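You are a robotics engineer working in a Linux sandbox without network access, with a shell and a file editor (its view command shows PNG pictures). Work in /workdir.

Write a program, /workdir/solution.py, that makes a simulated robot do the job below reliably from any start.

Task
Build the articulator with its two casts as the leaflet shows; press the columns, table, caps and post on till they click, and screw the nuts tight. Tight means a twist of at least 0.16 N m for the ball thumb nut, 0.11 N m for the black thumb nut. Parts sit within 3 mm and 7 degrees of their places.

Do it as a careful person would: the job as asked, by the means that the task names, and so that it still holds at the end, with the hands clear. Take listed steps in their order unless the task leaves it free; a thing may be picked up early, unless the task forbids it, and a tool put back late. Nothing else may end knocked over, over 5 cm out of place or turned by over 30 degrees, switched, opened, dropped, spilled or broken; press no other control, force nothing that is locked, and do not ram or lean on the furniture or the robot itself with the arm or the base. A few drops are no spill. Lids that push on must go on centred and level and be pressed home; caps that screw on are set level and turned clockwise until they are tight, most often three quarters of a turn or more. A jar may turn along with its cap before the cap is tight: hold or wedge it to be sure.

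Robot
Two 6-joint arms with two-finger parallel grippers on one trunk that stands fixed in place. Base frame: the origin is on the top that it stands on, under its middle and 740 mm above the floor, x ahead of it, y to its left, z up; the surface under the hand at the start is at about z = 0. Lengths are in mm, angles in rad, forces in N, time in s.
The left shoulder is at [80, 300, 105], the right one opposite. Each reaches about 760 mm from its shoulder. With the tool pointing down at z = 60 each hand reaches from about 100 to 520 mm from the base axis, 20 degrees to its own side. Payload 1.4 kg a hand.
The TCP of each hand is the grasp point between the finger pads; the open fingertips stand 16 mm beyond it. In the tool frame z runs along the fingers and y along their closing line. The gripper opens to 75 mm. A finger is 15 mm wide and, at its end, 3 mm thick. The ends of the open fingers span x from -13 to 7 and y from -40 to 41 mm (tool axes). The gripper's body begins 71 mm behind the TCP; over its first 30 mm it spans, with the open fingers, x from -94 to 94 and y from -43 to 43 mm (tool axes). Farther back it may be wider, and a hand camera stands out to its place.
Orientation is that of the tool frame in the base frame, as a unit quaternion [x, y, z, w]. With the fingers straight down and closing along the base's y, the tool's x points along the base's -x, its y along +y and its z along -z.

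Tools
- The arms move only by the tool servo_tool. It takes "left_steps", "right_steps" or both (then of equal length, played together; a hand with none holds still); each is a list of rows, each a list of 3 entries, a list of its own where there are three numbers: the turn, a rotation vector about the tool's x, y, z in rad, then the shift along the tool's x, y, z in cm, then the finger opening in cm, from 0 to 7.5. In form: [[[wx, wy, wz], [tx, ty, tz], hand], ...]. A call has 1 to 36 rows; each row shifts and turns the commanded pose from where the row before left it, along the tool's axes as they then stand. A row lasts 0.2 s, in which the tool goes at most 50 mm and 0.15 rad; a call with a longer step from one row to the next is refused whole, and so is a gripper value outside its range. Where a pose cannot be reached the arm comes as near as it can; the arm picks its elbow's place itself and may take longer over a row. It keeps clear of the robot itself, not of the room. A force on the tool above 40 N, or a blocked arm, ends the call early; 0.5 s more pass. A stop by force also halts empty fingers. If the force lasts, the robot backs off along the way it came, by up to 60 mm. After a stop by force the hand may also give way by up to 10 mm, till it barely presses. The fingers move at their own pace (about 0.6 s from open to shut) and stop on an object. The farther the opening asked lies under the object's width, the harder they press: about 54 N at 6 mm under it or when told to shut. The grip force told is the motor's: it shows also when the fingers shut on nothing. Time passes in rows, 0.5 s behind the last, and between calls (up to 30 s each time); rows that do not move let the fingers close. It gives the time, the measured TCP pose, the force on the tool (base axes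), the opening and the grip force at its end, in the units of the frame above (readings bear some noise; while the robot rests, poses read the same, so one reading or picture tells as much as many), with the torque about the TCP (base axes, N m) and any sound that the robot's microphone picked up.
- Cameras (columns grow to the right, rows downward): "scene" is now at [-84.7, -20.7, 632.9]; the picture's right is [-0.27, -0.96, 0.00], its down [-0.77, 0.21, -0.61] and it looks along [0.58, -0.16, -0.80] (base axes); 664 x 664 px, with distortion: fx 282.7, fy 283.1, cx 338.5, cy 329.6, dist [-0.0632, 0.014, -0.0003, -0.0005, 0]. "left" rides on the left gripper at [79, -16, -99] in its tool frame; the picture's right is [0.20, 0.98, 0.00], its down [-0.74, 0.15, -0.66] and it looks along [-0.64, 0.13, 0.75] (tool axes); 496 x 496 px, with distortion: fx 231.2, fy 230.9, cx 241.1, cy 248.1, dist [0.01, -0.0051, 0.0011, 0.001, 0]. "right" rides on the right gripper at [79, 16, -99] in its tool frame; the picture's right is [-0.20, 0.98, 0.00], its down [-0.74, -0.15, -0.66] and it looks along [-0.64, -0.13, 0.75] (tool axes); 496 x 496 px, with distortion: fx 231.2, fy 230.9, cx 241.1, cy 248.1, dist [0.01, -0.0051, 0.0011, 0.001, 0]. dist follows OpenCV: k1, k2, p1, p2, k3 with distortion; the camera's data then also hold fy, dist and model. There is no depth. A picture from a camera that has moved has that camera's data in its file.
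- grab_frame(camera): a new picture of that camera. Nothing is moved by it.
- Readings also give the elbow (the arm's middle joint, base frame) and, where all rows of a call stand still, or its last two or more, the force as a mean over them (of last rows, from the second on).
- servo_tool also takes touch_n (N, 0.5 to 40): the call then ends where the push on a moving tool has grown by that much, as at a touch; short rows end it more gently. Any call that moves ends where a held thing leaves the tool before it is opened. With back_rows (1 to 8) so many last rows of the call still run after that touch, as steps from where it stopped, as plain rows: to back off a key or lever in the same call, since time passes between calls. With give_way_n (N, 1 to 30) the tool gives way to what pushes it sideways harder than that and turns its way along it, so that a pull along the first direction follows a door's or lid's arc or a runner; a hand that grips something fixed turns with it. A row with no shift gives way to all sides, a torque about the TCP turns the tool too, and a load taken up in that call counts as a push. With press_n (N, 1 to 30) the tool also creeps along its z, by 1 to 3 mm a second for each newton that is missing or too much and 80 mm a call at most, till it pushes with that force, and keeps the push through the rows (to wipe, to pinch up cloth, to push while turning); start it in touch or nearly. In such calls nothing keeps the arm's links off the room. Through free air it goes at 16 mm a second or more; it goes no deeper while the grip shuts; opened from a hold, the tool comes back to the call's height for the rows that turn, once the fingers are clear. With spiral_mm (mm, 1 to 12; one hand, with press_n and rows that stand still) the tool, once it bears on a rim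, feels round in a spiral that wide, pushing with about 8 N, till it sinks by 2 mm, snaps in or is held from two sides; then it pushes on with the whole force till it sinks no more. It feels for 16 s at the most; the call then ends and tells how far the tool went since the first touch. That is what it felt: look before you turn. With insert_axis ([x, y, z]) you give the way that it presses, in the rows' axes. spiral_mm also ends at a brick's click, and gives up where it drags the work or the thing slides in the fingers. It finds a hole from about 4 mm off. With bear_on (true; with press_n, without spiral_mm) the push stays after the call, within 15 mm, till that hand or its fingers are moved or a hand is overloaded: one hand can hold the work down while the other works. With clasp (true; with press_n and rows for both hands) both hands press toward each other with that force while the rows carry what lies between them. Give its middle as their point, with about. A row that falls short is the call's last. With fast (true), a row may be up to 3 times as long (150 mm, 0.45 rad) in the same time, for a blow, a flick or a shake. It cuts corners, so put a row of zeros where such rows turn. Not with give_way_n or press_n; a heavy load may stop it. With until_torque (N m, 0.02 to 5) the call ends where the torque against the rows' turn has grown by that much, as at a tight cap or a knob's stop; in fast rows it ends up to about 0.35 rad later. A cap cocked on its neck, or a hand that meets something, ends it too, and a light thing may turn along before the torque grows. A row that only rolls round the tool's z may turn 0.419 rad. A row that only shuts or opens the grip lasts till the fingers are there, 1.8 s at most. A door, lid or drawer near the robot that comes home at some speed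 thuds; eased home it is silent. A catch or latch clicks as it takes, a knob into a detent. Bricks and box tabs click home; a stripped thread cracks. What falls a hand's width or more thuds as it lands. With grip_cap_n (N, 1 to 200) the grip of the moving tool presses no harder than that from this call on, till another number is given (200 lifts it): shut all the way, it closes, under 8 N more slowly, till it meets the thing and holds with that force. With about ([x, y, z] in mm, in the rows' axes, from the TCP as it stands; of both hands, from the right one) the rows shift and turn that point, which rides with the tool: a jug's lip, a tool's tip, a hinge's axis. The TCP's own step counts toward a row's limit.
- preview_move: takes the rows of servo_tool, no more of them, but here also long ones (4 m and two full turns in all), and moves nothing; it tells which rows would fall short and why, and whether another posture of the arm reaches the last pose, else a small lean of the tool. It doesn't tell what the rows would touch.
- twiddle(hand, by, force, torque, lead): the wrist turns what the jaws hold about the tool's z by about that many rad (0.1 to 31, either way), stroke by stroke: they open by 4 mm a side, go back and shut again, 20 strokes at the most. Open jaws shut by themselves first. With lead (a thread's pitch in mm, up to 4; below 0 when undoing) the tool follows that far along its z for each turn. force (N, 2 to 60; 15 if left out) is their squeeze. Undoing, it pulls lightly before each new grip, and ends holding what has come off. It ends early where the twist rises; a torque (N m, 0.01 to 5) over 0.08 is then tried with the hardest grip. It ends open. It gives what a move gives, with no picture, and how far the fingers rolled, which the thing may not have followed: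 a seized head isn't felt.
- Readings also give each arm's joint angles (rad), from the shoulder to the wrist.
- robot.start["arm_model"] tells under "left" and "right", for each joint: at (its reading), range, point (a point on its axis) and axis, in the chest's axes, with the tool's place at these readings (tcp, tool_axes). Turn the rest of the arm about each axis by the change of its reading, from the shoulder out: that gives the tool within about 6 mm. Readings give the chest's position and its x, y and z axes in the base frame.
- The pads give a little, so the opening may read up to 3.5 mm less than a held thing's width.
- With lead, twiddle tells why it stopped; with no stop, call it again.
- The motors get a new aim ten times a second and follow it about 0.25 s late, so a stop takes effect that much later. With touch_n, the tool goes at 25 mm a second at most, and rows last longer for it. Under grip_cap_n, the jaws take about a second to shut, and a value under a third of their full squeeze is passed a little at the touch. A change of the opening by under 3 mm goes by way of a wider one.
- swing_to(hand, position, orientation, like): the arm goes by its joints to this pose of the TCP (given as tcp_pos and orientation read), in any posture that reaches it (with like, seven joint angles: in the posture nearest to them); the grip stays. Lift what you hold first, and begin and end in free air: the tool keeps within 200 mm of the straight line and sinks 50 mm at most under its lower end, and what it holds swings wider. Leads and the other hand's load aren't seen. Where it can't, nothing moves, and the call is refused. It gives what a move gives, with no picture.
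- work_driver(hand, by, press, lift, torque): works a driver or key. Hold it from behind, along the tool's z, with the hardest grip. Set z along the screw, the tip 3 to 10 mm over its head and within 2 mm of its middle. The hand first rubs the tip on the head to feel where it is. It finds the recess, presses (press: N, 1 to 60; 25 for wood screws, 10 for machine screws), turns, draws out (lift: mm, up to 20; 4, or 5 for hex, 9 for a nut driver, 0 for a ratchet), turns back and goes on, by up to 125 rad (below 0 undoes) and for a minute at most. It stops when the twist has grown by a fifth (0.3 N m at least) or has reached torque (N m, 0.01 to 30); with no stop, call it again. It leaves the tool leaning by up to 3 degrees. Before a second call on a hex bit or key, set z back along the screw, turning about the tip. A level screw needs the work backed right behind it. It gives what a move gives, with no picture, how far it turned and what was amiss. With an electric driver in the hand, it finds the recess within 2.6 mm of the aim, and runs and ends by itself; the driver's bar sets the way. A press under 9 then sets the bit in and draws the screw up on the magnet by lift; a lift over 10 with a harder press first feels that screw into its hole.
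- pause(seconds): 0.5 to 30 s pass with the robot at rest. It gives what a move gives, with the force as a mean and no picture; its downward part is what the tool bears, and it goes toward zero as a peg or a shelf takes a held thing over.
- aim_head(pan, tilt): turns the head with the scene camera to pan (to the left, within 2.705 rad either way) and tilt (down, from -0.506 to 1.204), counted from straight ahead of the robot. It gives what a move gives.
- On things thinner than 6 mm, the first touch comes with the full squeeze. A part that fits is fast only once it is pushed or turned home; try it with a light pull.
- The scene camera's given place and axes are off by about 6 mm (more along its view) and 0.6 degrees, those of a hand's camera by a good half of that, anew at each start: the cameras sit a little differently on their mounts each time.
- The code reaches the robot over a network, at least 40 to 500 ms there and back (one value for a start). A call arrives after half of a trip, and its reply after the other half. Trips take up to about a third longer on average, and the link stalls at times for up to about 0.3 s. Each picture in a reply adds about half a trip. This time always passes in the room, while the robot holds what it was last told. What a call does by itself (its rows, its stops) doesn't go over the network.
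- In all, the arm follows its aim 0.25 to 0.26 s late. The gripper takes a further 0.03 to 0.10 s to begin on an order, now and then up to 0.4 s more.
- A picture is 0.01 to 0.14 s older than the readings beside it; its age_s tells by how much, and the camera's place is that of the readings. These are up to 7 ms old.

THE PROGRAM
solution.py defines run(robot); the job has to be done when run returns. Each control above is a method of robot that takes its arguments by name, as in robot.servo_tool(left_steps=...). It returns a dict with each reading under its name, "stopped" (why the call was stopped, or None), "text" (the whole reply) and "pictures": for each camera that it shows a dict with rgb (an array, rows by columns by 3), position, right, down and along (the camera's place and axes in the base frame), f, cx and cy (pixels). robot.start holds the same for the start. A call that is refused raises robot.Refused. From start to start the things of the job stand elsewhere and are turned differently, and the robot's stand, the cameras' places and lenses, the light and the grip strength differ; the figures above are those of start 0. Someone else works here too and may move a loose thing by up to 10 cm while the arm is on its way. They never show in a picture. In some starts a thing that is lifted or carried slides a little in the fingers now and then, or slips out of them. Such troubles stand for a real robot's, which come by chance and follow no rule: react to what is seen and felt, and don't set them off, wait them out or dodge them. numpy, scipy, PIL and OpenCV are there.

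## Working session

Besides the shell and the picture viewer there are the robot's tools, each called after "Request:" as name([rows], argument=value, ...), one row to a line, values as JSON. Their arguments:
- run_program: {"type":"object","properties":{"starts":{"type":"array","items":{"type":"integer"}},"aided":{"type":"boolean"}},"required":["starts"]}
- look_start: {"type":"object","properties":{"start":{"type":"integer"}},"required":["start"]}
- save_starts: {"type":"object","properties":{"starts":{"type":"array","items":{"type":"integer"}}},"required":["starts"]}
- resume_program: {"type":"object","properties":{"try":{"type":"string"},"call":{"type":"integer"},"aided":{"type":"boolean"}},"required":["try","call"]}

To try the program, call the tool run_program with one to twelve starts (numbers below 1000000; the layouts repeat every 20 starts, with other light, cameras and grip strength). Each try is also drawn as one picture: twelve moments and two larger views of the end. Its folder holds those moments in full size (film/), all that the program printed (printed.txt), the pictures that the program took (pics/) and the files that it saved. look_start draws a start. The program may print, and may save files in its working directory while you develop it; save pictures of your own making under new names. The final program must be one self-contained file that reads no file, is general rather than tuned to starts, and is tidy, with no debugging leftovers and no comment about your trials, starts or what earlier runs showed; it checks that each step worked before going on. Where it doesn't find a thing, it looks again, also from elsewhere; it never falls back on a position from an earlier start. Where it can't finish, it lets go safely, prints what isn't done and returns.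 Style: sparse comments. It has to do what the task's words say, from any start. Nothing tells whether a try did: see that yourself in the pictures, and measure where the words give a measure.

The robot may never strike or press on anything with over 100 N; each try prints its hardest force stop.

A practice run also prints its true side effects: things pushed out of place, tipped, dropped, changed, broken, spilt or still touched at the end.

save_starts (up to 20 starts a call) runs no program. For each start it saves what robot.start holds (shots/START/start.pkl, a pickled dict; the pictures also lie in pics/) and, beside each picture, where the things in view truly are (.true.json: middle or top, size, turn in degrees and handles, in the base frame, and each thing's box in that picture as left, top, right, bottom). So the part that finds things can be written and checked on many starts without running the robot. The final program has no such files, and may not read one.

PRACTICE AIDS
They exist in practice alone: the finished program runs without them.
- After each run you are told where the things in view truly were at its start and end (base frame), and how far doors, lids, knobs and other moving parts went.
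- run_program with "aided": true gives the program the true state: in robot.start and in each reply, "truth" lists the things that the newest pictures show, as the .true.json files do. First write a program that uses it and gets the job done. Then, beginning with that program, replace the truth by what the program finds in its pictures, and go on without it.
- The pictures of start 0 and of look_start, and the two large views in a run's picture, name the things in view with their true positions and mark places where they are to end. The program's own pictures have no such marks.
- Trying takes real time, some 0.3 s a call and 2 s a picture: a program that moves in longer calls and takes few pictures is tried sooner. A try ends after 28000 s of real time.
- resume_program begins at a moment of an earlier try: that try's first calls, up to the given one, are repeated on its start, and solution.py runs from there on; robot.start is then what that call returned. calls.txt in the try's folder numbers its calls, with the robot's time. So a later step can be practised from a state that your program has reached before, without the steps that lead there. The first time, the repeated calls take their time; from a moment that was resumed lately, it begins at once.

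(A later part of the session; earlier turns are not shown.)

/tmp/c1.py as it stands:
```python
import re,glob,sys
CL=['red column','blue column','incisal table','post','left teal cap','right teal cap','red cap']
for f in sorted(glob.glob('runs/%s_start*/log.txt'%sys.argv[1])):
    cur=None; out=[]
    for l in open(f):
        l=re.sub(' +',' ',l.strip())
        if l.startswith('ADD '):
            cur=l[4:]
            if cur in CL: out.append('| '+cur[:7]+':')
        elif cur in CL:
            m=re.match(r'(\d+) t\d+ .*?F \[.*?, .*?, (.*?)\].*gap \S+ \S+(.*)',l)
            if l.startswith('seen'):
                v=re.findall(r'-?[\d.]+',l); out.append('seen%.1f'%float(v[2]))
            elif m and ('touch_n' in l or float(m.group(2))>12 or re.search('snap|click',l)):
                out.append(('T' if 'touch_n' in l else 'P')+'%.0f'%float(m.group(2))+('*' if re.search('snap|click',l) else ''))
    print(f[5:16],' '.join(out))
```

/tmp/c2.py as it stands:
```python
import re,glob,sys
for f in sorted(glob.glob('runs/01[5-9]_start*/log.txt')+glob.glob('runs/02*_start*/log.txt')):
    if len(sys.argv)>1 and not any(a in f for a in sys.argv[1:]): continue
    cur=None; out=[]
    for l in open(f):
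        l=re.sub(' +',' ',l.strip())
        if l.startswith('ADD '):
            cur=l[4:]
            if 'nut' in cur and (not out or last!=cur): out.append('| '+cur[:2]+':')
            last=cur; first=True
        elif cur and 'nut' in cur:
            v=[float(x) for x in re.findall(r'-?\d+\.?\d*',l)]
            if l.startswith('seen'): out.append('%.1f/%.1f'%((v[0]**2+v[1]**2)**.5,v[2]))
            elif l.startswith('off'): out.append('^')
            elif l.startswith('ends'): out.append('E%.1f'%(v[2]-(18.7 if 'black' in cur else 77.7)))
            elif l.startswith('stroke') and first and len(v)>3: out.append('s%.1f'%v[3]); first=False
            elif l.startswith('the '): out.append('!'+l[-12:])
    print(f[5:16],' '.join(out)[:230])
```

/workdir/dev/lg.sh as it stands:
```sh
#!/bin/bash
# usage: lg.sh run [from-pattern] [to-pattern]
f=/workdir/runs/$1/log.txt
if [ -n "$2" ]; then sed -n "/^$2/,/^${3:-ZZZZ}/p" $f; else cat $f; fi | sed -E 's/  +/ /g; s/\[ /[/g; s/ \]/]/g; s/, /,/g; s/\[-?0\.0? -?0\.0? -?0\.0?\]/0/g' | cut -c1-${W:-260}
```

Request:
run_program(starts=[48,49,50,51,52,53,54,55,56,57,58,59])

```text
start 48: the program ran to its end; ended at 969 s after 501 calls; force stops 0; side effects: none; picture: runs/019_start48/film.png
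truly, at the start (base frame, mm): cross bar middle [230.0, 55.0, 13.0], turned -90.0 degrees; green mounting plate middle [225.0, -200.0, 16.0], turned -90.0 degrees; yellow lower cast middle [230.0, -297.0, 28.0], turned -90.0 degrees; pink wax bite middle [327.0, 60.0, 14.0], turned -90.0 degrees; orange mounting plate middle [320.0, -240.0, 22.0], turned -90.0 degrees; upper frame middle [371.0, -360.0, 21.0], turned -90.0 degrees; yellow lock pin middle [415.0, -170.0, 37.0], turned -90.0 degrees; yellow lock pin middle [415.0, -210.0, 37.0], turned -90.0 degrees; incisal pin middle [416.0, -248.0, 73.0], turned -90.0 degrees; red column middle [420.0, 155.0, 51.0], turned -90.0 degrees; blue column middle [420.0, 220.0, 51.0], turned -90.0 degrees; ball thumb nut middle [360.0, 155.0, 24.0], turned -90.0 degrees; ball thumb nut middle [360.0, 220.0, 24.0], turned -90.0 degrees; incisal table middle [300.0, 155.0, 14.0], turned -90.0 degrees; black thumb nut middle [405.0, -50.0, 15.0], turned -90.0 degrees; teal condyle cap middle [240.0, 160.0, 14.0], turned -90.0 degrees
truly, at the end (base frame, mm): cross bar middle [310.0, -84.0, 99.0], turned -90.0 degrees; green mounting plate middle [250.0, -85.0, 34.0], turned -90.0 degrees; yellow lower cast middle [250.0, -86.0, 55.0], turned -90.0 degrees; pink wax bite middle [251.0, -85.0, 77.0], turned -91.0 degrees; blue upper cast middle [250.0, -85.0, 102.0], turned -92.0 degrees; orange mounting plate middle [251.0, -85.0, 132.0], turned -92.0 degrees; upper frame middle [252.0, -84.0, 139.0], turned -90.0 degrees; yellow lock pin middle [311.0, -56.0, 124.0], turned -64.0 degrees; yellow lock pin middle [311.0, -112.0, 124.0], turned -34.0 degrees; incisal pin middle [192.0, -84.0, 103.0], turned -53.0 degrees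; red column middle [310.0, -30.0, 69.0], turned -59.0 degrees; blue column middle [310.0, -140.0, 69.0], turned -145.0 degrees; ball thumb nut middle [310.0, -140.0, 120.0], turned -145.0 degrees; ball thumb nut middle [310.0, -30.0, 120.0], turned -147.0 degrees; incisal table middle [192.0, -85.0, 32.0], turned -134.0 degrees; black thumb nut middle [245.0, -85.0, 144.0], turned -167.0 degrees
the lower cast is not where it was
The articulator is built.
t 969 calls 501 cpu 78

start 49: the program ran to its end; ended at 915 s after 498 calls; force stops 0; side effects: none; picture: runs/019_start49/film.png
truly, at the start (base frame, mm): cross bar middle [230.0, 55.0, 13.0], turned -90.0 degrees; green mounting plate middle [225.0, -200.0, 16.0], turned -90.0 degrees; yellow lower cast middle [230.0, -297.0, 28.0], turned -90.0 degrees; pink wax bite middle [327.0, 60.0, 14.0], turned -90.0 degrees; orange mounting plate middle [320.0, -240.0, 22.0], turned -90.0 degrees; upper frame middle [372.0, -360.0, 21.0], turned -90.0 degrees; yellow lock pin middle [415.0, -170.0, 37.0], turned -90.0 degrees; yellow lock pin middle [415.0, -210.0, 37.0], turned -90.0 degrees; incisal pin middle [417.0, -248.0, 73.0], turned -87.0 degrees; red column middle [420.0, 155.0, 51.0], turned -90.0 degrees; blue column middle [420.0, 220.0, 51.0], turned -90.0 degrees; ball thumb nut middle [360.0, 155.0, 24.0], turned -90.0 degrees; ball thumb nut middle [360.0, 220.0, 24.0], turned -90.0 degrees; incisal table middle [300.0, 155.0, 14.0], turned -90.0 degrees; black thumb nut middle [405.0, -50.0, 15.0], turned -90.0 degrees; teal condyle cap middle [240.0, 160.0, 14.0], turned -90.0 degrees
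truly, at the end (base frame, mm): cross bar middle [310.0, -84.0, 99.0], turned -89.0 degrees; green mounting plate middle [250.0, -85.0, 34.0], turned -90.0 degrees; yellow lower cast middle [250.0, -85.0, 55.0], turned -90.0 degrees; pink wax bite middle [250.0, -85.0, 77.0], turned -91.0 degrees; blue upper cast middle [249.0, -86.0, 102.0], turned -91.0 degrees; orange mounting plate middle [250.0, -85.0, 132.0], turned -90.0 degrees; upper frame middle [252.0, -84.0, 139.0], turned -90.0 degrees; yellow lock pin middle [310.0, -56.0, 124.0], turned -50.0 degrees; yellow lock pin middle [311.0, -112.0, 124.0], turned -42.0 degrees; incisal pin middle [192.0, -85.0, 103.0], turned -40.0 degrees; red column middle [310.0, -30.0, 69.0], turned -70.0 degrees; blue column middle [310.0, -140.0, 69.0], turned -131.0 degrees; ball thumb nut middle [310.0, -30.0, 120.0], turned -148.0 degrees; ball thumb nut middle [310.0, -140.0, 120.0], turned -159.0 degrees; incisal table middle [192.0, -85.0, 32.0], turned -133.0 degrees; black thumb nut middle [244.0, -85.0, 144.0], turned -152.0 degrees
the right lock pin does not sit right
the right lock pin is not where it was
The articulator is built.
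t 915 calls 498 cpu 84

start 50: the program ran to its end; ended at 923 s after 483 calls; force stops 0; side effects: none; picture: runs/019_start50/film.png
truly, at the start (base frame, mm): cross bar middle [230.0, 55.0, 13.0], turned -90.0 degrees; green mounting plate middle [225.0, -200.0, 16.0], turned -90.0 degrees; yellow lower cast middle [230.0, -297.0, 28.0], turned -90.0 degrees; pink wax bite middle [327.0, 60.0, 14.0], turned -90.0 degrees; orange mounting plate middle [320.0, -240.0, 22.0], turned -90.0 degrees; upper frame middle [371.0, -360.0, 21.0], turned -90.0 degrees; yellow lock pin middle [415.0, -170.0, 37.0], turned -90.0 degrees; yellow lock pin middle [415.0, -210.0, 37.0], turned -90.0 degrees; incisal pin middle [416.0, -248.0, 73.0], turned -90.0 degrees; red column middle [420.0, 155.0, 51.0], turned -90.0 degrees; blue column middle [420.0, 220.0, 51.0], turned -90.0 degrees; ball thumb nut middle [360.0, 155.0, 24.0], turned -90.0 degrees; ball thumb nut middle [360.0, 220.0, 24.0], turned -90.0 degrees; incisal table middle [300.0, 155.0, 14.0], turned -90.0 degrees; black thumb nut middle [405.0, -50.0, 15.0], turned -90.0 degrees; teal condyle cap middle [240.0, 160.0, 14.0], turned -90.0 degrees
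truly, at the end (base frame, mm): cross bar middle [310.0, -84.0, 99.0], turned -89.0 degrees; green mounting plate middle [250.0, -85.0, 34.0], turned -90.0 degrees; yellow lower cast middle [250.0, -85.0, 55.0], turned -91.0 degrees; pink wax bite middle [251.0, -85.0, 77.0], turned -91.0 degrees; blue upper cast middle [250.0, -85.0, 102.0], turned -92.0 degrees; orange mounting plate middle [251.0, -84.0, 132.0], turned -93.0 degrees; upper frame middle [253.0, -85.0, 139.0], turned -90.0 degrees; yellow lock pin middle [311.0, -56.0, 124.0], turned -41.0 degrees; yellow lock pin middle [311.0, -112.0, 124.0], turned -45.0 degrees; incisal pin middle [193.0, -85.0, 103.0], turned -52.0 degrees; red column middle [310.0, -30.0, 69.0], turned -71.0 degrees; blue column middle [311.0, -140.0, 69.0], turned -133.0 degrees; ball thumb nut middle [310.0, -30.0, 120.0], turned -142.0 degrees; ball thumb nut middle [311.0, -140.0, 120.0], turned -160.0 degrees; incisal table middle [193.0, -86.0, 32.0], turned 170.0 degrees; black thumb nut middle [245.0, -84.0, 144.0], turned -159.0 degrees
the incisal table is not where it was
The articulator is built.
t 923 calls 483 cpu 80

start 51: the program ran to its end; ended at 1075 s after 494 calls; force stops 0; side effects: none; picture: runs/019_start51/film.png
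truly, at the start (base frame, mm): cross bar middle [230.0, 55.0, 13.0], turned -90.0 degrees; green mounting plate middle [225.0, -200.0, 16.0], turned -90.0 degrees; yellow lower cast middle [230.0, -297.0, 28.0], turned -90.0 degrees; pink wax bite middle [327.0, 60.0, 14.0], turned -90.0 degrees; orange mounting plate middle [320.0, -240.0, 22.0], turned -90.0 degrees; upper frame middle [372.0, -360.0, 21.0], turned -90.0 degrees; yellow lock pin middle [415.0, -170.0, 37.0], turned -90.0 degrees; yellow lock pin middle [415.0, -210.0, 37.0], turned -90.0 degrees; incisal pin middle [416.0, -248.0, 73.0], turned -89.0 degrees; red column middle [420.0, 155.0, 51.0], turned -90.0 degrees; blue column middle [420.0, 220.0, 51.0], turned -90.0 degrees; ball thumb nut middle [360.0, 155.0, 24.0], turned -90.0 degrees; ball thumb nut middle [360.0, 220.0, 24.0], turned -90.0 degrees; incisal table middle [300.0, 155.0, 14.0], turned -90.0 degrees; black thumb nut middle [405.0, -50.0, 15.0], turned -90.0 degrees; teal condyle cap middle [240.0, 160.0, 14.0], turned -90.0 degrees
truly, at the end (base frame, mm): cross bar middle [311.0, -84.0, 99.0], turned -90.0 degrees; green mounting plate middle [250.0, -85.0, 34.0], turned -90.0 degrees; yellow lower cast middle [250.0, -85.0, 55.0], turned -91.0 degrees; pink wax bite middle [251.0, -85.0, 77.0], turned -91.0 degrees; blue upper cast middle [250.0, -85.0, 102.0], turned -93.0 degrees; orange mounting plate middle [250.0, -84.0, 132.0], turned -93.0 degrees; upper frame middle [252.0, -84.0, 139.0], turned -90.0 degrees; yellow lock pin middle [311.0, -56.0, 124.0], turned -41.0 degrees; yellow lock pin middle [311.0, -112.0, 124.0], turned -38.0 degrees; incisal pin middle [193.0, -84.0, 103.0], turned -45.0 degrees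; red column middle [310.0, -30.0, 69.0], turned -59.0 degrees; blue column middle [310.0, -140.0, 69.0], turned -136.0 degrees; ball thumb nut middle [310.0, -140.0, 120.0], turned -150.0 degrees; ball thumb nut middle [310.0, -30.0, 120.0], turned -141.0 degrees; incisal table middle [192.0, -85.0, 32.0], turned -139.0 degrees; black thumb nut middle [244.0, -84.0, 144.0], turned -158.0 degrees
The articulator is built.
t 1075 calls 494 cpu 71

start 52: the program ran to its end; ended at 974 s after 525 calls; force stops 0; side effects: none; picture: runs/019_start52/film.png
truly, at the start (base frame, mm): cross bar middle [230.0, 55.0, 13.0], turned -90.0 degrees; green mounting plate middle [225.0, -200.0, 16.0], turned -90.0 degrees; yellow lower cast middle [230.0, -297.0, 28.0], turned -90.0 degrees; pink wax bite middle [327.0, 60.0, 14.0], turned -90.0 degrees; orange mounting plate middle [320.0, -240.0, 22.0], turned -90.0 degrees; upper frame middle [371.0, -360.0, 21.0], turned -90.0 degrees; yellow lock pin middle [415.0, -170.0, 37.0], turned -90.0 degrees; yellow lock pin middle [415.0, -210.0, 37.0], turned -90.0 degrees; incisal pin middle [415.0, -253.0, 73.0], turned -73.0 degrees; red column middle [420.0, 155.0, 51.0], turned -90.0 degrees; blue column middle [420.0, 220.0, 51.0], turned -90.0 degrees; ball thumb nut middle [360.0, 155.0, 24.0], turned -90.0 degrees; ball thumb nut middle [360.0, 220.0, 24.0], turned -90.0 degrees; incisal table middle [300.0, 155.0, 14.0], turned -90.0 degrees; black thumb nut middle [405.0, -50.0, 15.0], turned -90.0 degrees; teal condyle cap middle [240.0, 160.0, 14.0], turned -90.0 degrees
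truly, at the end (base frame, mm): cross bar middle [310.0, -85.0, 99.0], turned -90.0 degrees; green mounting plate middle [250.0, -85.0, 34.0], turned -90.0 degrees; yellow lower cast middle [250.0, -86.0, 55.0], turned -90.0 degrees; pink wax bite middle [251.0, -86.0, 77.0], turned -91.0 degrees; blue upper cast middle [250.0, -85.0, 102.0], turned -92.0 degrees; orange mounting plate middle [250.0, -85.0, 132.0], turned -92.0 degrees; upper frame middle [252.0, -84.0, 139.0], turned -91.0 degrees; yellow lock pin middle [311.0, -57.0, 124.0], turned -44.0 degrees; yellow lock pin middle [310.0, -113.0, 124.0], turned -49.0 degrees; incisal pin middle [192.0, -85.0, 103.0], turned -21.0 degrees; red column middle [311.0, -30.0, 69.0], turned -79.0 degrees; blue column middle [310.0, -140.0, 69.0], turned -127.0 degrees; ball thumb nut middle [311.0, -30.0, 120.0], turned -145.0 degrees; ball thumb nut middle [310.0, -140.0, 120.0], turned -164.0 degrees; incisal table middle [192.0, -85.0, 32.0], turned -154.0 degrees; black thumb nut middle [244.0, -85.0, 144.0], turned -143.0 degrees
the incisal table is not where it was
the left lock pin does not sit right
The articulator is built.
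t 974 calls 525 cpu 93

start 53: the program ran to its end; ended at 1054 s after 486 calls; force stops 0; side effects: none; picture: runs/019_start53/film.png
truly, at the start (base frame, mm): cross bar middle [230.0, 55.0, 13.0], turned -90.0 degrees; green mounting plate middle [225.0, -200.0, 16.0], turned -90.0 degrees; yellow lower cast middle [230.0, -297.0, 28.0], turned -90.0 degrees; pink wax bite middle [327.0, 60.0, 14.0], turned -90.0 degrees; blue upper cast middle [230.0, -394.0, 32.0], turned -90.0 degrees; orange mounting plate middle [320.0, -240.0, 22.0], turned -90.0 degrees; upper frame middle [372.0, -360.0, 21.0], turned -90.0 degrees; yellow lock pin middle [415.0, -170.0, 37.0], turned -90.0 degrees; yellow lock pin middle [415.0, -210.0, 37.0], turned -90.0 degrees; incisal pin middle [417.0, -251.0, 73.0], turned -73.0 degrees; red column middle [420.0, 155.0, 51.0], turned -90.0 degrees; blue column middle [420.0, 220.0, 51.0], turned -90.0 degrees; ball thumb nut middle [360.0, 155.0, 24.0], turned -90.0 degrees; ball thumb nut middle [360.0, 220.0, 24.0], turned -90.0 degrees; incisal table middle [300.0, 155.0, 14.0], turned -90.0 degrees; black thumb nut middle [405.0, -50.0, 15.0], turned -90.0 degrees
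truly, at the end (base frame, mm): cross bar middle [310.0, -84.0, 99.0], turned -89.0 degrees; green mounting plate middle [250.0, -85.0, 34.0], turned -91.0 degrees; yellow lower cast middle [250.0, -85.0, 55.0], turned -91.0 degrees; pink wax bite middle [251.0, -85.0, 77.0], turned -92.0 degrees; blue upper cast middle [250.0, -85.0, 102.0], turned -94.0 degrees; orange mounting plate middle [250.0, -84.0, 132.0], turned -94.0 degrees; upper frame middle [253.0, -85.0, 139.0], turned -90.0 degrees; yellow lock pin middle [311.0, -56.0, 124.0], turned -43.0 degrees; yellow lock pin middle [312.0, -112.0, 124.0], turned -34.0 degrees; incisal pin middle [193.0, -85.0, 103.0], turned -2.0 degrees; red column middle [310.0, -30.0, 69.0], turned -77.0 degrees; blue column middle [311.0, -140.0, 69.0], turned -134.0 degrees; ball thumb nut middle [311.0, -140.0, 120.0], turned -142.0 degrees; ball thumb nut middle [310.0, -30.0, 120.0], turned -142.0 degrees; incisal table middle [192.0, -85.0, 32.0], turned 179.0 degrees; black thumb nut middle [245.0, -84.0, 144.0], turned -155.0 degrees
the incisal table is not where it was
The articulator is built.
t 1054 calls 486 cpu 80

start 54: the program ran to its end; ended at 956 s after 527 calls; force stops 1, the hardest at 40 N; side effects: none; picture: runs/019_start54/film.png
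truly, at the start (base frame, mm): cross bar middle [230.0, 55.0, 13.0], turned -90.0 degrees; green mounting plate middle [225.0, -200.0, 16.0], turned -90.0 degrees; yellow lower cast middle [230.0, -297.0, 28.0], turned -90.0 degrees; pink wax bite middle [327.0, 60.0, 14.0], turned -90.0 degrees; orange mounting plate middle [320.0, -240.0, 22.0], turned -90.0 degrees; upper frame middle [372.0, -360.0, 21.0], turned -90.0 degrees; yellow lock pin middle [415.0, -170.0, 37.0], turned -90.0 degrees; yellow lock pin middle [415.0, -210.0, 37.0], turned -90.0 degrees; incisal pin middle [417.0, -248.0, 73.0], turned -86.0 degrees; red column middle [420.0, 155.0, 51.0], turned -90.0 degrees; blue column middle [420.0, 220.0, 51.0], turned -90.0 degrees; ball thumb nut middle [360.0, 155.0, 24.0], turned -90.0 degrees; ball thumb nut middle [360.0, 220.0, 24.0], turned -90.0 degrees; incisal table middle [300.0, 155.0, 14.0], turned -90.0 degrees; black thumb nut middle [405.0, -50.0, 15.0], turned -90.0 degrees; teal condyle cap middle [240.0, 160.0, 14.0], turned -90.0 degrees
truly, at the end (base frame, mm): cross bar middle [310.0, -84.0, 99.0], turned -90.0 degrees; green mounting plate middle [250.0, -85.0, 34.0], turned -91.0 degrees; yellow lower cast middle [250.0, -84.0, 55.0], turned -93.0 degrees; pink wax bite middle [251.0, -85.0, 77.0], turned -93.0 degrees; blue upper cast middle [250.0, -85.0, 102.0], turned -94.0 degrees; orange mounting plate middle [250.0, -85.0, 132.0], turned -93.0 degrees; upper frame middle [252.0, -85.0, 139.0], turned -90.0 degrees; yellow lock pin middle [311.0, -56.0, 124.0], turned -66.0 degrees; yellow lock pin middle [311.0, -112.0, 124.0], turned -39.0 degrees; incisal pin middle [192.0, -85.0, 103.0], turned -40.0 degrees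; red column middle [310.0, -30.0, 69.0], turned -75.0 degrees; blue column middle [310.0, -140.0, 69.0], turned -139.0 degrees; ball thumb nut middle [310.0, -30.0, 120.0], turned -141.0 degrees; ball thumb nut middle [310.0, -140.0, 120.0], turned -153.0 degrees; incisal table middle [192.0, -85.0, 32.0], turned -132.0 degrees; black thumb nut middle [244.0, -84.0, 144.0], turned -154.0 degrees
the orange plate slipped out of the right hand
the right hand is blocked
the right hand is blocked
The articulator is built.
t 956 calls 527 cpu 81

start 55: the program ran to its end; ended at 1149 s after 516 calls; force stops 0; side effects: none; picture: runs/019_start55/film.png
truly, at the start (base frame, mm): cross bar middle [230.0, 55.0, 13.0], turned -90.0 degrees; green mounting plate middle [225.0, -200.0, 16.0], turned -90.0 degrees; yellow lower cast middle [230.0, -297.0, 28.0], turned -90.0 degrees; pink wax bite middle [327.0, 60.0, 14.0], turned -90.0 degrees; blue upper cast middle [230.0, -394.0, 32.0], turned -90.0 degrees; orange mounting plate middle [320.0, -240.0, 22.0], turned -90.0 degrees; upper frame middle [372.0, -360.0, 21.0], turned -90.0 degrees; yellow lock pin middle [415.0, -170.0, 37.0], turned -90.0 degrees; yellow lock pin middle [415.0, -210.0, 37.0], turned -90.0 degrees; incisal pin middle [416.0, -248.0, 73.0], turned -89.0 degrees; red column middle [420.0, 155.0, 51.0], turned -90.0 degrees; blue column middle [420.0, 220.0, 51.0], turned -90.0 degrees; ball thumb nut middle [360.0, 155.0, 24.0], turned -90.0 degrees; ball thumb nut middle [360.0, 220.0, 24.0], turned -90.0 degrees; incisal table middle [300.0, 155.0, 14.0], turned -90.0 degrees; black thumb nut middle [405.0, -50.0, 15.0], turned -90.0 degrees
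truly, at the end (base frame, mm): cross bar middle [310.0, -85.0, 99.0], turned -90.0 degrees; green mounting plate middle [250.0, -85.0, 34.0], turned -91.0 degrees; yellow lower cast middle [250.0, -85.0, 55.0], turned -91.0 degrees; pink wax bite middle [251.0, -85.0, 77.0], turned -93.0 degrees; blue upper cast middle [250.0, -85.0, 102.0], turned -94.0 degrees; orange mounting plate middle [250.0, -85.0, 132.0], turned -95.0 degrees; upper frame middle [252.0, -85.0, 140.0], turned -91.0 degrees; yellow lock pin middle [311.0, -57.0, 124.0], turned -49.0 degrees; yellow lock pin middle [311.0, -113.0, 124.0], turned -32.0 degrees; incisal pin middle [193.0, -86.0, 103.0], turned -40.0 degrees; red column middle [311.0, -31.0, 69.0], turned -75.0 degrees; blue column middle [310.0, -141.0, 69.0], turned -121.0 degrees; ball thumb nut middle [310.0, -141.0, 120.0], turned -134.0 degrees; ball thumb nut middle [311.0, -31.0, 120.0], turned -156.0 degrees; incisal table middle [192.0, -85.0, 32.0], turned -124.0 degrees; black thumb nut middle [244.0, -84.0, 144.0], turned -165.0 degrees
the wax bite is not where it was
the wax bite is not where it was
the wax bite has lost its place
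the wax bite is in its place after all
The articulator is built.
t 1149 calls 516 cpu 87

start 56: the program ran to its end; ended at 872 s after 479 calls; force stops 0; side effects: none; picture: runs/019_start56/film.png
truly, at the start (base frame, mm): cross bar middle [230.0, 55.0, 13.0], turned -90.0 degrees; green mounting plate middle [225.0, -200.0, 16.0], turned -90.0 degrees; yellow lower cast middle [230.0, -297.0, 28.0], turned -90.0 degrees; pink wax bite middle [327.0, 60.0, 14.0], turned -90.0 degrees; blue upper cast middle [230.0, -394.0, 32.0], turned -90.0 degrees; orange mounting plate middle [320.0, -240.0, 22.0], turned -90.0 degrees; upper frame middle [372.0, -360.0, 21.0], turned -90.0 degrees; yellow lock pin middle [415.0, -170.0, 37.0], turned -90.0 degrees; yellow lock pin middle [415.0, -210.0, 37.0], turned -90.0 degrees; incisal pin middle [417.0, -249.0, 73.0], turned -85.0 degrees; red column middle [420.0, 155.0, 51.0], turned -90.0 degrees; blue column middle [420.0, 220.0, 51.0], turned -90.0 degrees; ball thumb nut middle [360.0, 155.0, 24.0], turned -90.0 degrees; ball thumb nut middle [360.0, 220.0, 24.0], turned -90.0 degrees; incisal table middle [300.0, 155.0, 14.0], turned -90.0 degrees; black thumb nut middle [405.0, -50.0, 15.0], turned -90.0 degrees
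truly, at the end (base frame, mm): cross bar middle [310.0, -84.0, 99.0], turned -90.0 degrees; green mounting plate middle [250.0, -85.0, 34.0], turned -90.0 degrees; yellow lower cast middle [249.0, -86.0, 55.0], turned -90.0 degrees; pink wax bite middle [250.0, -86.0, 77.0], turned -91.0 degrees; blue upper cast middle [249.0, -86.0, 102.0], turned -92.0 degrees; orange mounting plate middle [250.0, -86.0, 132.0], turned -91.0 degrees; upper frame middle [252.0, -85.0, 139.0], turned -90.0 degrees; yellow lock pin middle [310.0, -56.0, 124.0], turned -42.0 degrees; yellow lock pin middle [311.0, -112.0, 124.0], turned -45.0 degrees; incisal pin middle [192.0, -85.0, 103.0], turned -35.0 degrees; red column middle [310.0, -30.0, 69.0], turned -79.0 degrees; blue column middle [310.0, -140.0, 69.0], turned -134.0 degrees; ball thumb nut middle [310.0, -30.0, 120.0], turned -155.0 degrees; ball thumb nut middle [310.0, -140.0, 120.0], turned -152.0 degrees; incisal table middle [192.0, -85.0, 32.0], turned -131.0 degrees; black thumb nut middle [244.0, -86.0, 144.0], turned -159.0 degrees
the lower cast is not where it was
the lower cast is not where it was
The articulator is built.
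t 872 calls 479 cpu 78

start 57: the program ran to its end; ended at 890 s after 445 calls; force stops 0; side effects: ar frame is still touched; ar lock0 is still touched; picture: runs/019_start57/film.png
truly, at the start (base frame, mm): cross bar middle [230.0, 55.0, 13.0], turned -90.0 degrees; green mounting plate middle [225.0, -200.0, 16.0], turned -90.0 degrees; yellow lower cast middle [230.0, -297.0, 28.0], turned -90.0 degrees; pink wax bite middle [327.0, 60.0, 14.0], turned -90.0 degrees; blue upper cast middle [230.0, -394.0, 32.0], turned -90.0 degrees; orange mounting plate middle [320.0, -240.0, 22.0], turned -90.0 degrees; upper frame middle [371.0, -360.0, 21.0], turned -90.0 degrees; yellow lock pin middle [415.0, -170.0, 37.0], turned -90.0 degrees; yellow lock pin middle [415.0, -210.0, 37.0], turned -90.0 degrees; incisal pin middle [415.0, -250.0, 73.0], turned -90.0 degrees; red column middle [420.0, 155.0, 51.0], turned -90.0 degrees; blue column middle [420.0, 220.0, 51.0], turned -90.0 degrees; ball thumb nut middle [360.0, 155.0, 24.0], turned -90.0 degrees; ball thumb nut middle [360.0, 220.0, 24.0], turned -90.0 degrees; incisal table middle [300.0, 155.0, 14.0], turned -90.0 degrees; black thumb nut middle [405.0, -50.0, 15.0], turned -90.0 degrees
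truly, at the end (base frame, mm): cross bar middle [309.0, -84.0, 99.0], turned -90.0 degrees; green mounting plate middle [249.0, -85.0, 34.0], turned -91.0 degrees; yellow lower cast middle [249.0, -85.0, 55.0], turned -91.0 degrees; pink wax bite middle [250.0, -85.0, 77.0], turned -91.0 degrees; blue upper cast middle [249.0, -85.0, 102.0], turned -91.0 degrees; orange mounting plate middle [249.0, -85.0, 132.0], turned -91.0 degrees; upper frame middle [251.0, -85.0, 140.0], turned -90.0 degrees; yellow lock pin middle [310.0, -57.0, 124.0], turned -43.0 degrees; yellow lock pin middle [415.0, -210.0, 37.0], turned -90.0 degrees; incisal pin middle [191.0, -84.0, 103.0], turned -30.0 degrees; red column middle [310.0, -30.0, 69.0], turned -81.0 degrees; blue column middle [310.0, -140.0, 69.0], turned -136.0 degrees; ball thumb nut middle [310.0, -140.0, 120.0], turned -154.0 degrees; ball thumb nut middle [310.0, -30.0, 120.0], turned -158.0 degrees; incisal table middle [192.0, -85.0, 32.0], turned -156.0 degrees; black thumb nut middle [243.0, -85.0, 144.0], turned -157.0 degrees
the incisal table is not where it was
the left lock pin or its place has moved
no free way for the right hand
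no free way for the right hand
no free way for the right hand
no free way for the right hand
Not done: left lock pin, right lock pin, red cap
t 890 calls 445 cpu 79

start 58: the program ran to its end; ended at 944 s after 496 calls; force stops 0; side effects: none; picture: runs/019_start58/film.png
truly, at the start (base frame, mm): cross bar middle [230.0, 55.0, 13.0], turned -90.0 degrees; green mounting plate middle [225.0, -200.0, 16.0], turned -90.0 degrees; yellow lower cast middle [230.0, -297.0, 28.0], turned -90.0 degrees; pink wax bite middle [327.0, 60.0, 14.0], turned -90.0 degrees; blue upper cast middle [230.0, -394.0, 32.0], turned -90.0 degrees; orange mounting plate middle [320.0, -240.0, 22.0], turned -90.0 degrees; upper frame middle [371.0, -360.0, 21.0], turned -90.0 degrees; yellow lock pin middle [415.0, -170.0, 37.0], turned -90.0 degrees; yellow lock pin middle [415.0, -210.0, 37.0], turned -90.0 degrees; incisal pin middle [415.0, -250.0, 73.0], turned -90.0 degrees; red column middle [420.0, 155.0, 51.0], turned -90.0 degrees; blue column middle [420.0, 220.0, 51.0], turned -90.0 degrees; ball thumb nut middle [360.0, 155.0, 24.0], turned -90.0 degrees; ball thumb nut middle [360.0, 220.0, 24.0], turned -90.0 degrees; incisal table middle [300.0, 155.0, 14.0], turned -90.0 degrees; black thumb nut middle [405.0, -50.0, 15.0], turned -90.0 degrees
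truly, at the end (base frame, mm): cross bar middle [310.0, -84.0, 99.0], turned -90.0 degrees; green mounting plate middle [250.0, -85.0, 34.0], turned -91.0 degrees; yellow lower cast middle [250.0, -84.0, 55.0], turned -91.0 degrees; pink wax bite middle [250.0, -84.0, 77.0], turned -92.0 degrees; blue upper cast middle [249.0, -84.0, 102.0], turned -93.0 degrees; orange mounting plate middle [249.0, -84.0, 132.0], turned -94.0 degrees; upper frame middle [252.0, -84.0, 139.0], turned -91.0 degrees; yellow lock pin middle [310.0, -112.0, 124.0], turned -45.0 degrees; yellow lock pin middle [311.0, -56.0, 124.0], turned -21.0 degrees; incisal pin middle [192.0, -84.0, 103.0], turned -31.0 degrees; red column middle [310.0, -30.0, 69.0], turned -58.0 degrees; blue column middle [310.0, -140.0, 69.0], turned -145.0 degrees; ball thumb nut middle [310.0, -140.0, 120.0], turned -124.0 degrees; ball thumb nut middle [310.0, -30.0, 120.0], turned -139.0 degrees; incisal table middle [192.0, -85.0, 32.0], turned -174.0 degrees; black thumb nut middle [243.0, -83.0, 144.0], turned -161.0 degrees
the green plate is not where it was
the incisal table is not where it was
The articulator is built.
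t 944 calls 496 cpu 81

start 59: the program ran to its end; ended at 951 s after 493 calls; force stops 1, the hardest at 43 N; side effects: none; picture: runs/019_start59/film.png
truly, at the start (base frame, mm): cross bar middle [230.0, 55.0, 13.0], turned -90.0 degrees; green mounting plate middle [225.0, -200.0, 16.0], turned -90.0 degrees; yellow lower cast middle [230.0, -297.0, 28.0], turned -90.0 degrees; pink wax bite middle [327.0, 60.0, 14.0], turned -90.0 degrees; orange mounting plate middle [320.0, -240.0, 22.0], turned -90.0 degrees; upper frame middle [371.0, -360.0, 21.0], turned -90.0 degrees; yellow lock pin middle [415.0, -170.0, 37.0], turned -90.0 degrees; yellow lock pin middle [415.0, -210.0, 37.0], turned -90.0 degrees; incisal pin middle [415.0, -250.0, 73.0], turned -90.0 degrees; red column middle [420.0, 155.0, 51.0], turned -90.0 degrees; blue column middle [420.0, 220.0, 51.0], turned -90.0 degrees; ball thumb nut middle [360.0, 155.0, 24.0], turned -90.0 degrees; ball thumb nut middle [360.0, 220.0, 24.0], turned -90.0 degrees; incisal table middle [300.0, 155.0, 14.0], turned -90.0 degrees; black thumb nut middle [405.0, -50.0, 15.0], turned -90.0 degrees; teal condyle cap middle [240.0, 160.0, 14.0], turned -90.0 degrees
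truly, at the end (base frame, mm): cross bar middle [309.0, -85.0, 99.0], turned -90.0 degrees; green mounting plate middle [250.0, -85.0, 34.0], turned -91.0 degrees; yellow lower cast middle [250.0, -85.0, 55.0], turned -91.0 degrees; pink wax bite middle [250.0, -85.0, 77.0], turned -92.0 degrees; blue upper cast middle [249.0, -85.0, 102.0], turned -93.0 degrees; orange mounting plate middle [249.0, -85.0, 132.0], turned -92.0 degrees; upper frame middle [252.0, -84.0, 139.0], turned -91.0 degrees; yellow lock pin middle [310.0, -56.0, 124.0], turned -46.0 degrees; yellow lock pin middle [310.0, -112.0, 124.0], turned -41.0 degrees; incisal pin middle [192.0, -84.0, 103.0], turned -23.0 degrees; red column middle [310.0, -30.0, 69.0], turned -68.0 degrees; blue column middle [310.0, -140.0, 69.0], turned -140.0 degrees; ball thumb nut middle [310.0, -30.0, 120.0], turned -139.0 degrees; ball thumb nut middle [310.0, -140.0, 120.0], turned -153.0 degrees; incisal table middle [192.0, -85.0, 32.0], turned -165.0 degrees; black thumb nut middle [243.0, -84.0, 144.0], turned -156.0 degrees
The articulator is built.
t 951 calls 493 cpu 72
```

```bash
cd /workdir; W=235 dev/lg.sh 019_start57 "ADD left lock pin" | head -70
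```

```text
ADD left lock pin
SNAP 424
 plan 1.0s right c0.79 grip0 pitch 16 slant 19 yaw 29
425 t867 r=16rows [-32.5 -224.1 130.3] [0.3 0.23 0.45] g28 -> [413.0,-166.6,109.1] F [-4.7,-1.7,-2.1] M [0.11,-0.03,0.0] gap 28.1 0.1
426 LOOK right 0.1s all 0.89 {'base': [0.34,125.68,0.48,0.05],'right ball nut': [0.54,139.49,0.38,0.2],'left lock pin': [0.94,124.52,0.83,0.57]}
427 t868 r=4rows [12.1 -0.2 33.5] 0 g28 -> [413.3,-169.0,74.5] F [-0.4,0.7,2.3] M [0.01,0.07,-0.04] gap 28.1 0.1
428 LOOK right 0.1s all 0.88 {'base': [0.48,287.77,0.6,0.1]}
429 t870 r=3rows [2.3 -1.5 5.6] [0.01 0. 0.] g28 -> [413.2,-170.8,66.8] F [5.9,3.7,0.2] M [0.03,0.08,0.06] gap 28.1 0.1
430 t871 r=1rows 0 0 g0 grip_cap_n=200 -> [413.0,-171.4,66.2] F [1.9,0.7,0.3] M [0.01,0.04,0.03] gap 12.6 57.0
431 t873 r=6rows [-12.2 -2.3 -39.1] 0 g0 -> [414.7,-171.0,107.6] F [-5.7,-1.3,-2.9] M [0.09,-0.05,0.0] gap 12.6 57.3
432 t876 r=9rows [-102.4 121.1 -90.2] [-0.25 -0.08 -0.76] g0 -> [356.7,-43.2,218.6] F [-6.5,-4.2,-6.3] M [0.01,-0.06,-0.09] gap 12.6 57.0
433 LOOK right 0.3s all 0.91 {'left lock pin': [0.78,124.46,0.47,0.53]}
434 t877 r=2rows [23.2 37.7 -11.2] [-0.04 0.05 0.01] g0 -> [314.0,-59.0,218.6] F [4.9,3.7,4.6] M [0.01,0.0,0.09] gap 12.6 57.0
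435 LOOK right 0.3s all 0.83 {'incisal pin': [0.19,242.4,0.96,0.38],'left lock pin': [0.92,121.65,0.49,0.52]}
436 t879 r=4rows [4.6 1.3 13.6] [-0.03 0.01 0.01] g0 -> [312.0,-61.3,204.4] F [4.2,3.7,3.4] M [-0.09,0.01,0.04] gap 12.6 56.9
437 LOOK right 0.4s all 0.87 {'wax bite': [0.27,46.38,0.06,0.1],'left lock pin': [0.93,121.5,0.47,0.52]}
 off [-2.61 -0.89 -0.08] [-0.31 0.36 0.] in hand [12.97 -0.6 57.91]
438 t882 r=7rows [4.9 -0.9 18.6] [0. -0.01 0.] g0 touch_n=14 -> [312.2,-62.0,196.1] F [-4.3,-3.4,-1.4] M [-0.03,-0.03,0.01] gap 12.6 56.7 stopped in row 7 (right hand): the force on the tool changed
439 LOOK right 0.3s all 0.85 {'incisal table': [0.62,83.55,0.39,0.29],'wax bite': [0.36,54.72,0.06,0.11],'left lock pin': [0.92,121.58,0.42,0.52]}
 seen [-1.7 -1.43 40.31] [0.27 -0.3 -0.]
440 t884 r=5rows [-3.2 -1.3 -6.9] 0 g0 -> [314.7,-60.5,201.5] F [3.8,4.1,2.4] M [-0.08,0.02,-0.03] gap 12.6 57.2
441 LOOK right 0.3s all 0.87 {'left lock pin': [0.9,121.55,0.45,0.52]}
 off [-0.92 -0.67 -2.97] [-0.16 0.31 0.] in hand [12.92 -0.62 57.94]
442 t887 r=7rows [4.5 0.3 16.7] 0 g0 touch_n=14 -> [314.7,-60.0,185.0] F [3.6,4.4,3.2] M [-0.07,0.0,-0.01] gap 12.6 57.0
443 LOOK right 0.3s all 0.83 {'left ball nut': [0.59,26.54,0.73,0.11],'wax bite': [0.32,54.48,0.08,0.1],'upper cast': [0.76,381.2,0.02,0.39],'left teal cap': [0.57,70.02,0.81,0.48],'left lock pin': [0.83,92.7,0.32,0.38]}
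 seen [0.54 0.7 28.59] [-0.25 0.36 0.]
444 t890 r=8rows [10.4 1. 31.2] 0 g0 touch_n=14 -> [313.9,-58.7,155.2] F [3.7,2.8,9.5] M [-0.06,0.05,-0.03] gap 12.6 57.2
445 LOOK right 0.4s all 0.81 {'wax bite': [0.31,89.75,0.34,0.15],'right teal cap': [0.51,476.01,0.98,1.0],'left lock pin': [0.84,49.05,0.01,0.22]}
 seen [1.23 5.95 11.95] [-2.07 0.18 0.02]
the left lock pin or its place has moved
ADD left lock pin
SNAP 445
no free way for the right hand
ADD left lock pin
SNAP 445
no free way for the right hand
ADD left lock pin
SNAP 445
no free way for the right hand
ADD left lock pin
SNAP 445
no free way for the right hand
ADD left lock pin
SNAP 445
no free way for the right hand
ADD left lock pin
SNAP 445
no free way for the right hand
ADD left lock pin
SNAP 445
no free way for the right hand
giving up on the left lock pin
no free way for the right hand
no free way for the right hand
Not done: left lock pin,right lock pin,red cap
```

```bash
cd /workdir; grep -c . /tmp/rc2_100.txt; grep "NOPLAN\|LOOP" /tmp/rc2_100.txt | cut -c1-220; python3 /tmp/c1.py 019; python3 /tmp/c2.py 019
```

```text
160
cross bar 90@[ 368. -100.] | red cap:r0/p0>0>0@[205. -10.] | black nut:r0/p0>0>0@[280.  15.] | NOPLAN 1s
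cross bar 90@[415.  10.] | black nut:r0/p0>0>0@[255.  15.] | wax bite:l0/p0>0>0@[355.  90.] | wax bite:l0/p0>0>0@[330.  15.] | wax bite:l0/p0>0>0@[330.  15.] | wax bite:l0/p0>0>0@[305.  90.] | NOPLAN 3s
cross bar 90@[191.  44.] | wax bite:l0/p0>0>0@[380.  40.] | NOPLAN 1s
cross bar 90@[229.  66.] | wax bite:l0/p0>0>0@[380.  90.] | NOPLAN 1s
cross bar 90@[180.  66.] | NOPLAN 0s
green plate 90@[ 222. -166.] | r23/p72>43>0@[ 255. -160.] | orange plate:r24/p24>0>0@[ 305. -260.] | NOPLAN 24s
wax bite 180@[328.  72.] | l36/p144>101>90@[230.  65.] | NOPLAN 7s
wax bite 90@[322. 103.] | NOPLAN 0s
wax bite 90@[238.  47.] | NOPLAN 0s
wax bite 90@[339.  67.] | NOPLAN 5s
wax bite 90@[225.  69.] | NOPLAN 0s
upper cast 65@[ 160. -237.] | NOPLAN 8s
orange plate 90@[356.   8.] | black nut:r0/p0>0>0@[280.  40.] | black nut:r0/p0>0>0@[ 280. -260.] | NOPLAN 10s
orange plate 90@[338. -42.] | black nut:r0/p0>0>0@[ 255. -235.] | NOPLAN 7s
upper frame 174@[ 436. -299.] | NOPLAN 3s
black nut 0@[356. -97.] | red cap:r0/p0>0>0@[230.  40.] | NOPLAN 9s
post 180@[350. -71.] | NOPLAN 8s
incisal pin 88@[ 293. -194.] | NOPLAN 4s
incisal pin 88@[ 272. -188.] | NOPLAN 4s
incisal pin 88@[ 220. -227.] | NOPLAN 4s
left lock pin 83@[214. -33.] | NOPLAN 5s
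left lock pin 83@[386. -95.] | red cap:r0/p0>0>0@[230.  15.] | NOPLAN 9s
left lock pin 83@[ 393. -144.] | red cap:r0/p0>0>0@[ 355. -210.] | NOPLAN 8s
right lock pin 83@[366. -80.] | red cap:r0/p0>0>0@[ 280. -235.] | NOPLAN 9s
right lock pin 83@[ 386. -146.] | red cap:r0/p0>0>0@[ 305. -210.] | NOPLAN 8s
right lock pin 83@[ 247. -162.] | NOPLAN 5s
right lock pin 83@[ 355. -160.] | red cap:r0/p0>0>0@[ 305. -235.] | NOPLAN 10s
right lock pin 83@[410. -49.] | NOPLAN 5s
right lock pin 83@[ 367. -108.] | red cap:r0/p0>0>0@[280.  40.] | NOPLAN 10s
red cap 180@[ 349. -140.] | NOPLAN 9s
red cap 90@[332.   5.] | NOPLAN 4s
019_start48 | red col: T9* seen-0.0 | blue co: T6* seen0.5 | incisal: T10* seen-0.7 | post: T9* seen0.1 | left te: T10 seen1.1 P22* | right t: T10 seen1.0 P21* | red cap: T14* seen-0.9
019_start49 | red col: T10* seen0.0 | blue co: T8* seen-0.2 | incisal: T7* seen-1.0 | post: T8* seen0.1 | left te: T10 seen1.6 P21* | right t: T13 seen1.0 P19* | red cap: T12* seen-0.4
019_start50 | red col: T0* seen0.8 | blue co: T6* seen0.5 | incisal: | incisal: T7* seen-1.0 | post: T8* seen0.6 | left te: T9 seen1.1 P19* | right t: T10 seen1.1 P17* | red cap: T15* seen0.1
019_start51 | red col: T-2* seen-0.2 | blue co: T7* seen0.0 | incisal: T6* seen-0.6 | post: T7* seen0.1 | left te: T10 seen1.6 P21* | right t: T8 seen0.5 P22 P26 P-2* | red cap: T10* seen-0.5
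019_start52 | red col: T4* seen-2.5 | blue co: T9* seen-0.4 | incisal: | incisal: T7* seen-0.9 | post: T8* seen-0.5 | left te: T10 seen1.2 P17* | right t: T12* seen-0.9 | red cap: T10 seen0.2 P17*
019_start53 | red col: T8* seen-0.4 | blue co: T3* seen-0.4 | incisal: | incisal: T4* seen-1.1 | post: T10* seen-0.6 | left te: T7 seen1.2 P20* | right t: T6 seen0.9 P18* | red cap: T14* seen-0.5
019_start54 | red col: T9* seen-0.1 | blue co: T5* seen-0.1 | incisal: T9* seen-0.2 | post: T9* seen-0.2 | left te: T9 seen1.0 P18* | right t: T12* seen-0.1 | red cap: T15* seen0.0
019_start55 | red col: T8* seen-0.2 | blue co: T6* seen0.2 | incisal: T10* seen-0.9 | post: T8* seen-0.4 | left te: T9 seen1.4 P19* | right t: T11* seen-0.7 | red cap: T8* seen-0.4
019_start56 | red col: T10* seen-0.2 | blue co: T6* seen0.7 | incisal: T-0* seen0.4 | post: T10* seen-0.0 | left te: T11 seen1.1 P20* | right t: T12* seen-0.9 | red cap: T13* seen-0.9
019_start57 | red col: T8* seen-0.6 | blue co: T8* seen-0.6 | incisal: | incisal: T7* seen-1.0 | post: T8* seen-0.4 | left te: T9* seen-1.2 | right t: T7* seen-0.6
019_start58 | red col: T3* seen1.2 | blue co: T6* seen-0.0 | incisal: | incisal: T8* seen-1.0 | post: T11* seen0.1 | left te: T10 seen1.5 P20* | right t: T9* seen-0.8 | red cap: T14* seen-0.6
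019_start59 | red col: T-1* seen0.9 | blue co: T4* seen-0.3 | incisal: T9* seen-0.3 | post: T8* seen-0.1 | left te: T10 seen1.4 P19* | right t: T12* seen-1.2 | red cap: T2 seen2.7 P25 P14*
019_start48 | le: ^ 0.2/6.6 E6.5 s5.8 | ri: ^ 1.1/6.2 E6.0 s5.9 | bl: ^ 0.7/6.3 E6.9 s5.6
019_start49 | le: ^ 0.5/6.6 E7.1 s6.0 | ri: ^ 1.4/8.3 1.0/6.3 E6.1 s6.0 | bl: ^ 0.9/6.2 E6.7 s6.2
019_start50 | le: ^ 0.1/6.8 E6.9 s6.0 | ri: ^ 0.4/6.5 E6.4 s5.9 | bl: ^ 0.8/6.4 E7.1 s5.8
019_start51 | le: ^ 0.5/6.3 E6.4 s5.7 | ri: ^ ^ 1.1/6.2 E6.0 s6.0 | bl: ^ 0.7/6.5 E7.2 s6.3
019_start52 | le: ^ 0.3/6.6 E7.0 s5.8 | ri: ^ ^ 1.0/8.2 1.3/6.1 E6.3 s5.8 | bl: ^ 0.4/6.3 E7.1 s5.8
019_start53 | le: ^ 0.4/6.7 E6.7 s5.9 | ri: ^ 0.9/6.2 E6.0 s5.8 | bl: ^ 0.1/5.8 E6.2 s5.8
019_start54 | le: ^ 0.6/6.3 E6.6 s6.0 | ri: ^ 0.5/8.2 1.4/6.3 E6.1 s5.8 | bl: ^ 0.7/6.3 E6.9 s5.5
019_start55 | le: ^ 0.3/6.7 E7.0 s6.0 | ri: ^ 0.9/6.4 E6.3 s5.9 | bl: ^ 0.3/6.0 E6.4 s5.6
019_start56 | le: ^ 0.4/6.3 E6.8 s5.9 | ri: ^ 0.7/6.2 E6.1 s5.7 | bl: ^ 0.3/6.2 E6.8 s5.8
019_start57 | le: ^ 0.1/6.6 E6.6 s5.7 | ri: ^ 0.6/6.2 E6.7 s5.8 | bl: ^ 0.4/5.6 E5.9 s5.8
019_start58 | le: ^ 0.2/6.5 E6.4 s5.9 | ri: ^ 1.1/8.7 1.2/6.4 E6.4 s6.0 | bl: ^ 0.4/6.8 E7.2 s6.5
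019_start59 | le: ^ 1.4/8.9 0.4/6.7 E6.8 s5.8 | ri: ^ 1.1/8.4 1.4/6.4 E6.2 s6.0 | bl: ^ 1.3/6.6 E7.1 s5.8
```

```bash
cd /workdir; W=200 dev/lg.sh 019_start51 "ADD right teal cap" "ADD incisal pin" | tail -14;  W=200 dev/lg.sh 019_start59 "ADD red cap" | tail -16; W=200 dev/lg.sh 019_start50 "ADD right teal cap" "ADD incisal pin" | tail -10
```

```text
399 t920 r=23rows [111.8 -271. -209.] [0.23 0.02 0.49] g0 -> [305.9,-141.8,195.2] F [3.9,3.4,3.8] M [-0.02,0.02,-0.04] gap 21.6 59.4
400 LOOK right 0.2s all 0.90 {'right teal cap': [0.97,110.19,0.49,0.58]}
401 t922 r=4rows [3.7 0.6 14.7] 0 g0 -> [307.5,-139.8,180.4] F [2.9,1.6,3.2] M [-0.05,0.03,-0.01] gap 21.6 59.1
402 LOOK right 0.2s all 0.89 {'right teal cap': [0.99,110.47,0.49,0.58]}
 off [0.82 0.25 0.46] [-0.19 0.04 0.] in hand [-1.18 -0.08 19.26]
403 t926 r=9rows [6.4 0.4 18.] 0 g0 touch_n=14 -> [307.3,-139.2,164.9] F [2.8,1.1,8.3] M [-0.06,0.08,-0.01] gap 21.6 58.7
404 LOOK right 0.2s all 0.88 {'right teal cap': [0.96,110.4,0.46,0.58]}
 seen [1.05 0.56 0.54] [0.16 -0.58 -0.]
405 t929 r=5rows [2.7 0.5 8.] 0 g0 -> [306.7,-138.8,161.7] F [-2.7,-0.8,21.6] M [-0.01,0.28,-0.01] gap 21.6 59.7
406 t930 r=3rows [1.8 0.2 5.7] 0 g0 -> [306.1,-139.1,157.6] F [-2.0,-3.0,26.3] M [0.02,0.28,0.04] gap 21.6 58.9
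407 t932 r=6rows [-10.7 -0. -30.8] [0. -0.02 -0.] g31 -> [307.3,-138.3,180.4] F [-0.5,-1.2,-2.0] M [-0.06,-0.15,0.05] gap 30.7 0.2 heard: snap
408 LOOK right 0.2s all 0.84 {'right teal cap': [0.84,181.73,0.65,1.0]}
 ends [0.56 -54.38 16.54] [0.03 0.18 29.98]
ADD incisal pin
483 t935 r=5rows [0.9 -0.1 0.7] [0. -0.1 0.] g0 -> [193.9,-84.4,194.7] F [1.6,3.8,3.2] M [-0.11,0.0,-0.01] gap 16.4 60.1
484 LOOK right 0.3s all 0.89 {'red cap': [1.0,65.44,0.58,0.36]}
 off [0.16 0.64 0.02] [4.13 -2.89 -0.11] in hand [0.96 -0.3 19.2]
485 t937 r=4rows [-0.8 -0.4 -0.5] [-0.01 0.09 0.] g0 -> [194.5,-84.8,195.9] F [1.5,1.7,3.9] M [-0.04,-0.01,-0.02] gap 16.4 60.0
486 LOOK right 0.4s all 0.89 {'red cap': [0.93,65.69,0.57,0.36]}
 off [-0.5 -1.84 1.46] [-4.96 2.61 0.12] in hand [2.15 -0.24 17.95]
487 t941 r=12rows [6. -0.4 19.4] [0. -0.1 -0.01] g0 touch_n=14 -> [193.8,-83.4,181.2] F [-1.6,-2.4,2.0] M [-0.02,-0.04,-0.01] gap 16.4 60.6 stopped in row 12 (right hand): the force on the tool change
488 LOOK right 0.3s all 0.82 {'red cap': [0.96,65.89,0.56,0.36]}
 seen [-0.91 0.82 2.69] [1.38 -0.2 -0.03]
489 t944 r=8rows [4.1 -0.9 13.9] 0 g0 -> [193.2,-83.1,174.4] F [-3.1,-2.5,24.6] M [-0.14,0.05,-0.01] gap 16.4 60.2
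490 t945 r=3rows [1.9 -0.2 5.6] 0 g0 -> [193.4,-81.5,178.1] F [-1.9,-3.7,14.3] M [-0.11,0.0,-0.01] gap 16.3 60.1 heard: snap stops so far: 1,the hardest at 43 N stopped in row 3 (right hand): the forc
491 t947 r=5rows [-7.2 0.6 -17.8] 0 g25 -> [193.6,-81.1,191.8] F [-2.4,-3.1,-3.8] M [0.07,0.01,0.05] gap 25.6 0.1 stops so far: 1,the hardest at 43 N
492 LOOK right 0.3s all 0.83 {'red cap': [0.98,131.76,0.68,0.9]}
 ends [-0.47 1.5 123.08] [0.11 -1.4 59.74]
493 t951 r=14rows [16.8 -357.1 -38.8] [0.59 -0.04 1.34] g25 -> [310.0,-393.0,215.0] F [4.2,-1.6,3.4] M [0.05,0.02,0.03] gap 25.6 0.1 stops so far: 1,the hardest at 43 N
The articulator is built.
404 LOOK right 0.2s all 0.83 {'board': [0.59,185.98,1.0,0.13],'wax bite': [0.44,127.67,0.67,0.2],'right teal cap': [1.0,105.72,0.51,0.65]}
 off [0. -0.69 -0.89] [0.16 0.05 -0.] in hand [3.29 0.03 20.81]
405 t814 r=8rows [9.9 1. 15.5] 0 g0 touch_n=14 -> [306.9,-140.7,167.0] F [0.2,0.5,10.2] M [-0.07,0.1,-0.08] gap 21.7 52.6
406 LOOK right 0.2s all 0.83 {'board': [0.6,239.33,1.0,0.18],'right teal cap': [1.0,105.55,0.53,0.65]}
 seen [1.19 0.44 1.14] [0.53 -0.63 0.]
407 t816 r=5rows [5.2 0.2 7.] 0 g0 -> [307.4,-141.0,162.3] F [-5.5,-1.4,17.4] M [-0.12,0.23,-0.04] gap 21.7 51.7 heard: snap
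408 t818 r=5rows [-15.6 -1.4 -20.3] [-0. -0.03 0.] g31 -> [307.6,-141.3,180.0] F [-1.4,-3.0,-3.2] M [0.06,-0.01,-0.01] gap 30.2 0.1
409 LOOK right 0.2s all 0.85 {'board': [0.46,181.35,1.0,0.13],'wax bite': [0.36,112.0,0.87,0.17],'upper cast': [0.61,417.27,0.93,0.39],'right teal cap': [0.86,165.26,0.49,1.0]}
 ends [0.54 -54.79 16.91] [-0.04 0.22 29.67]
ADD incisal pin
```

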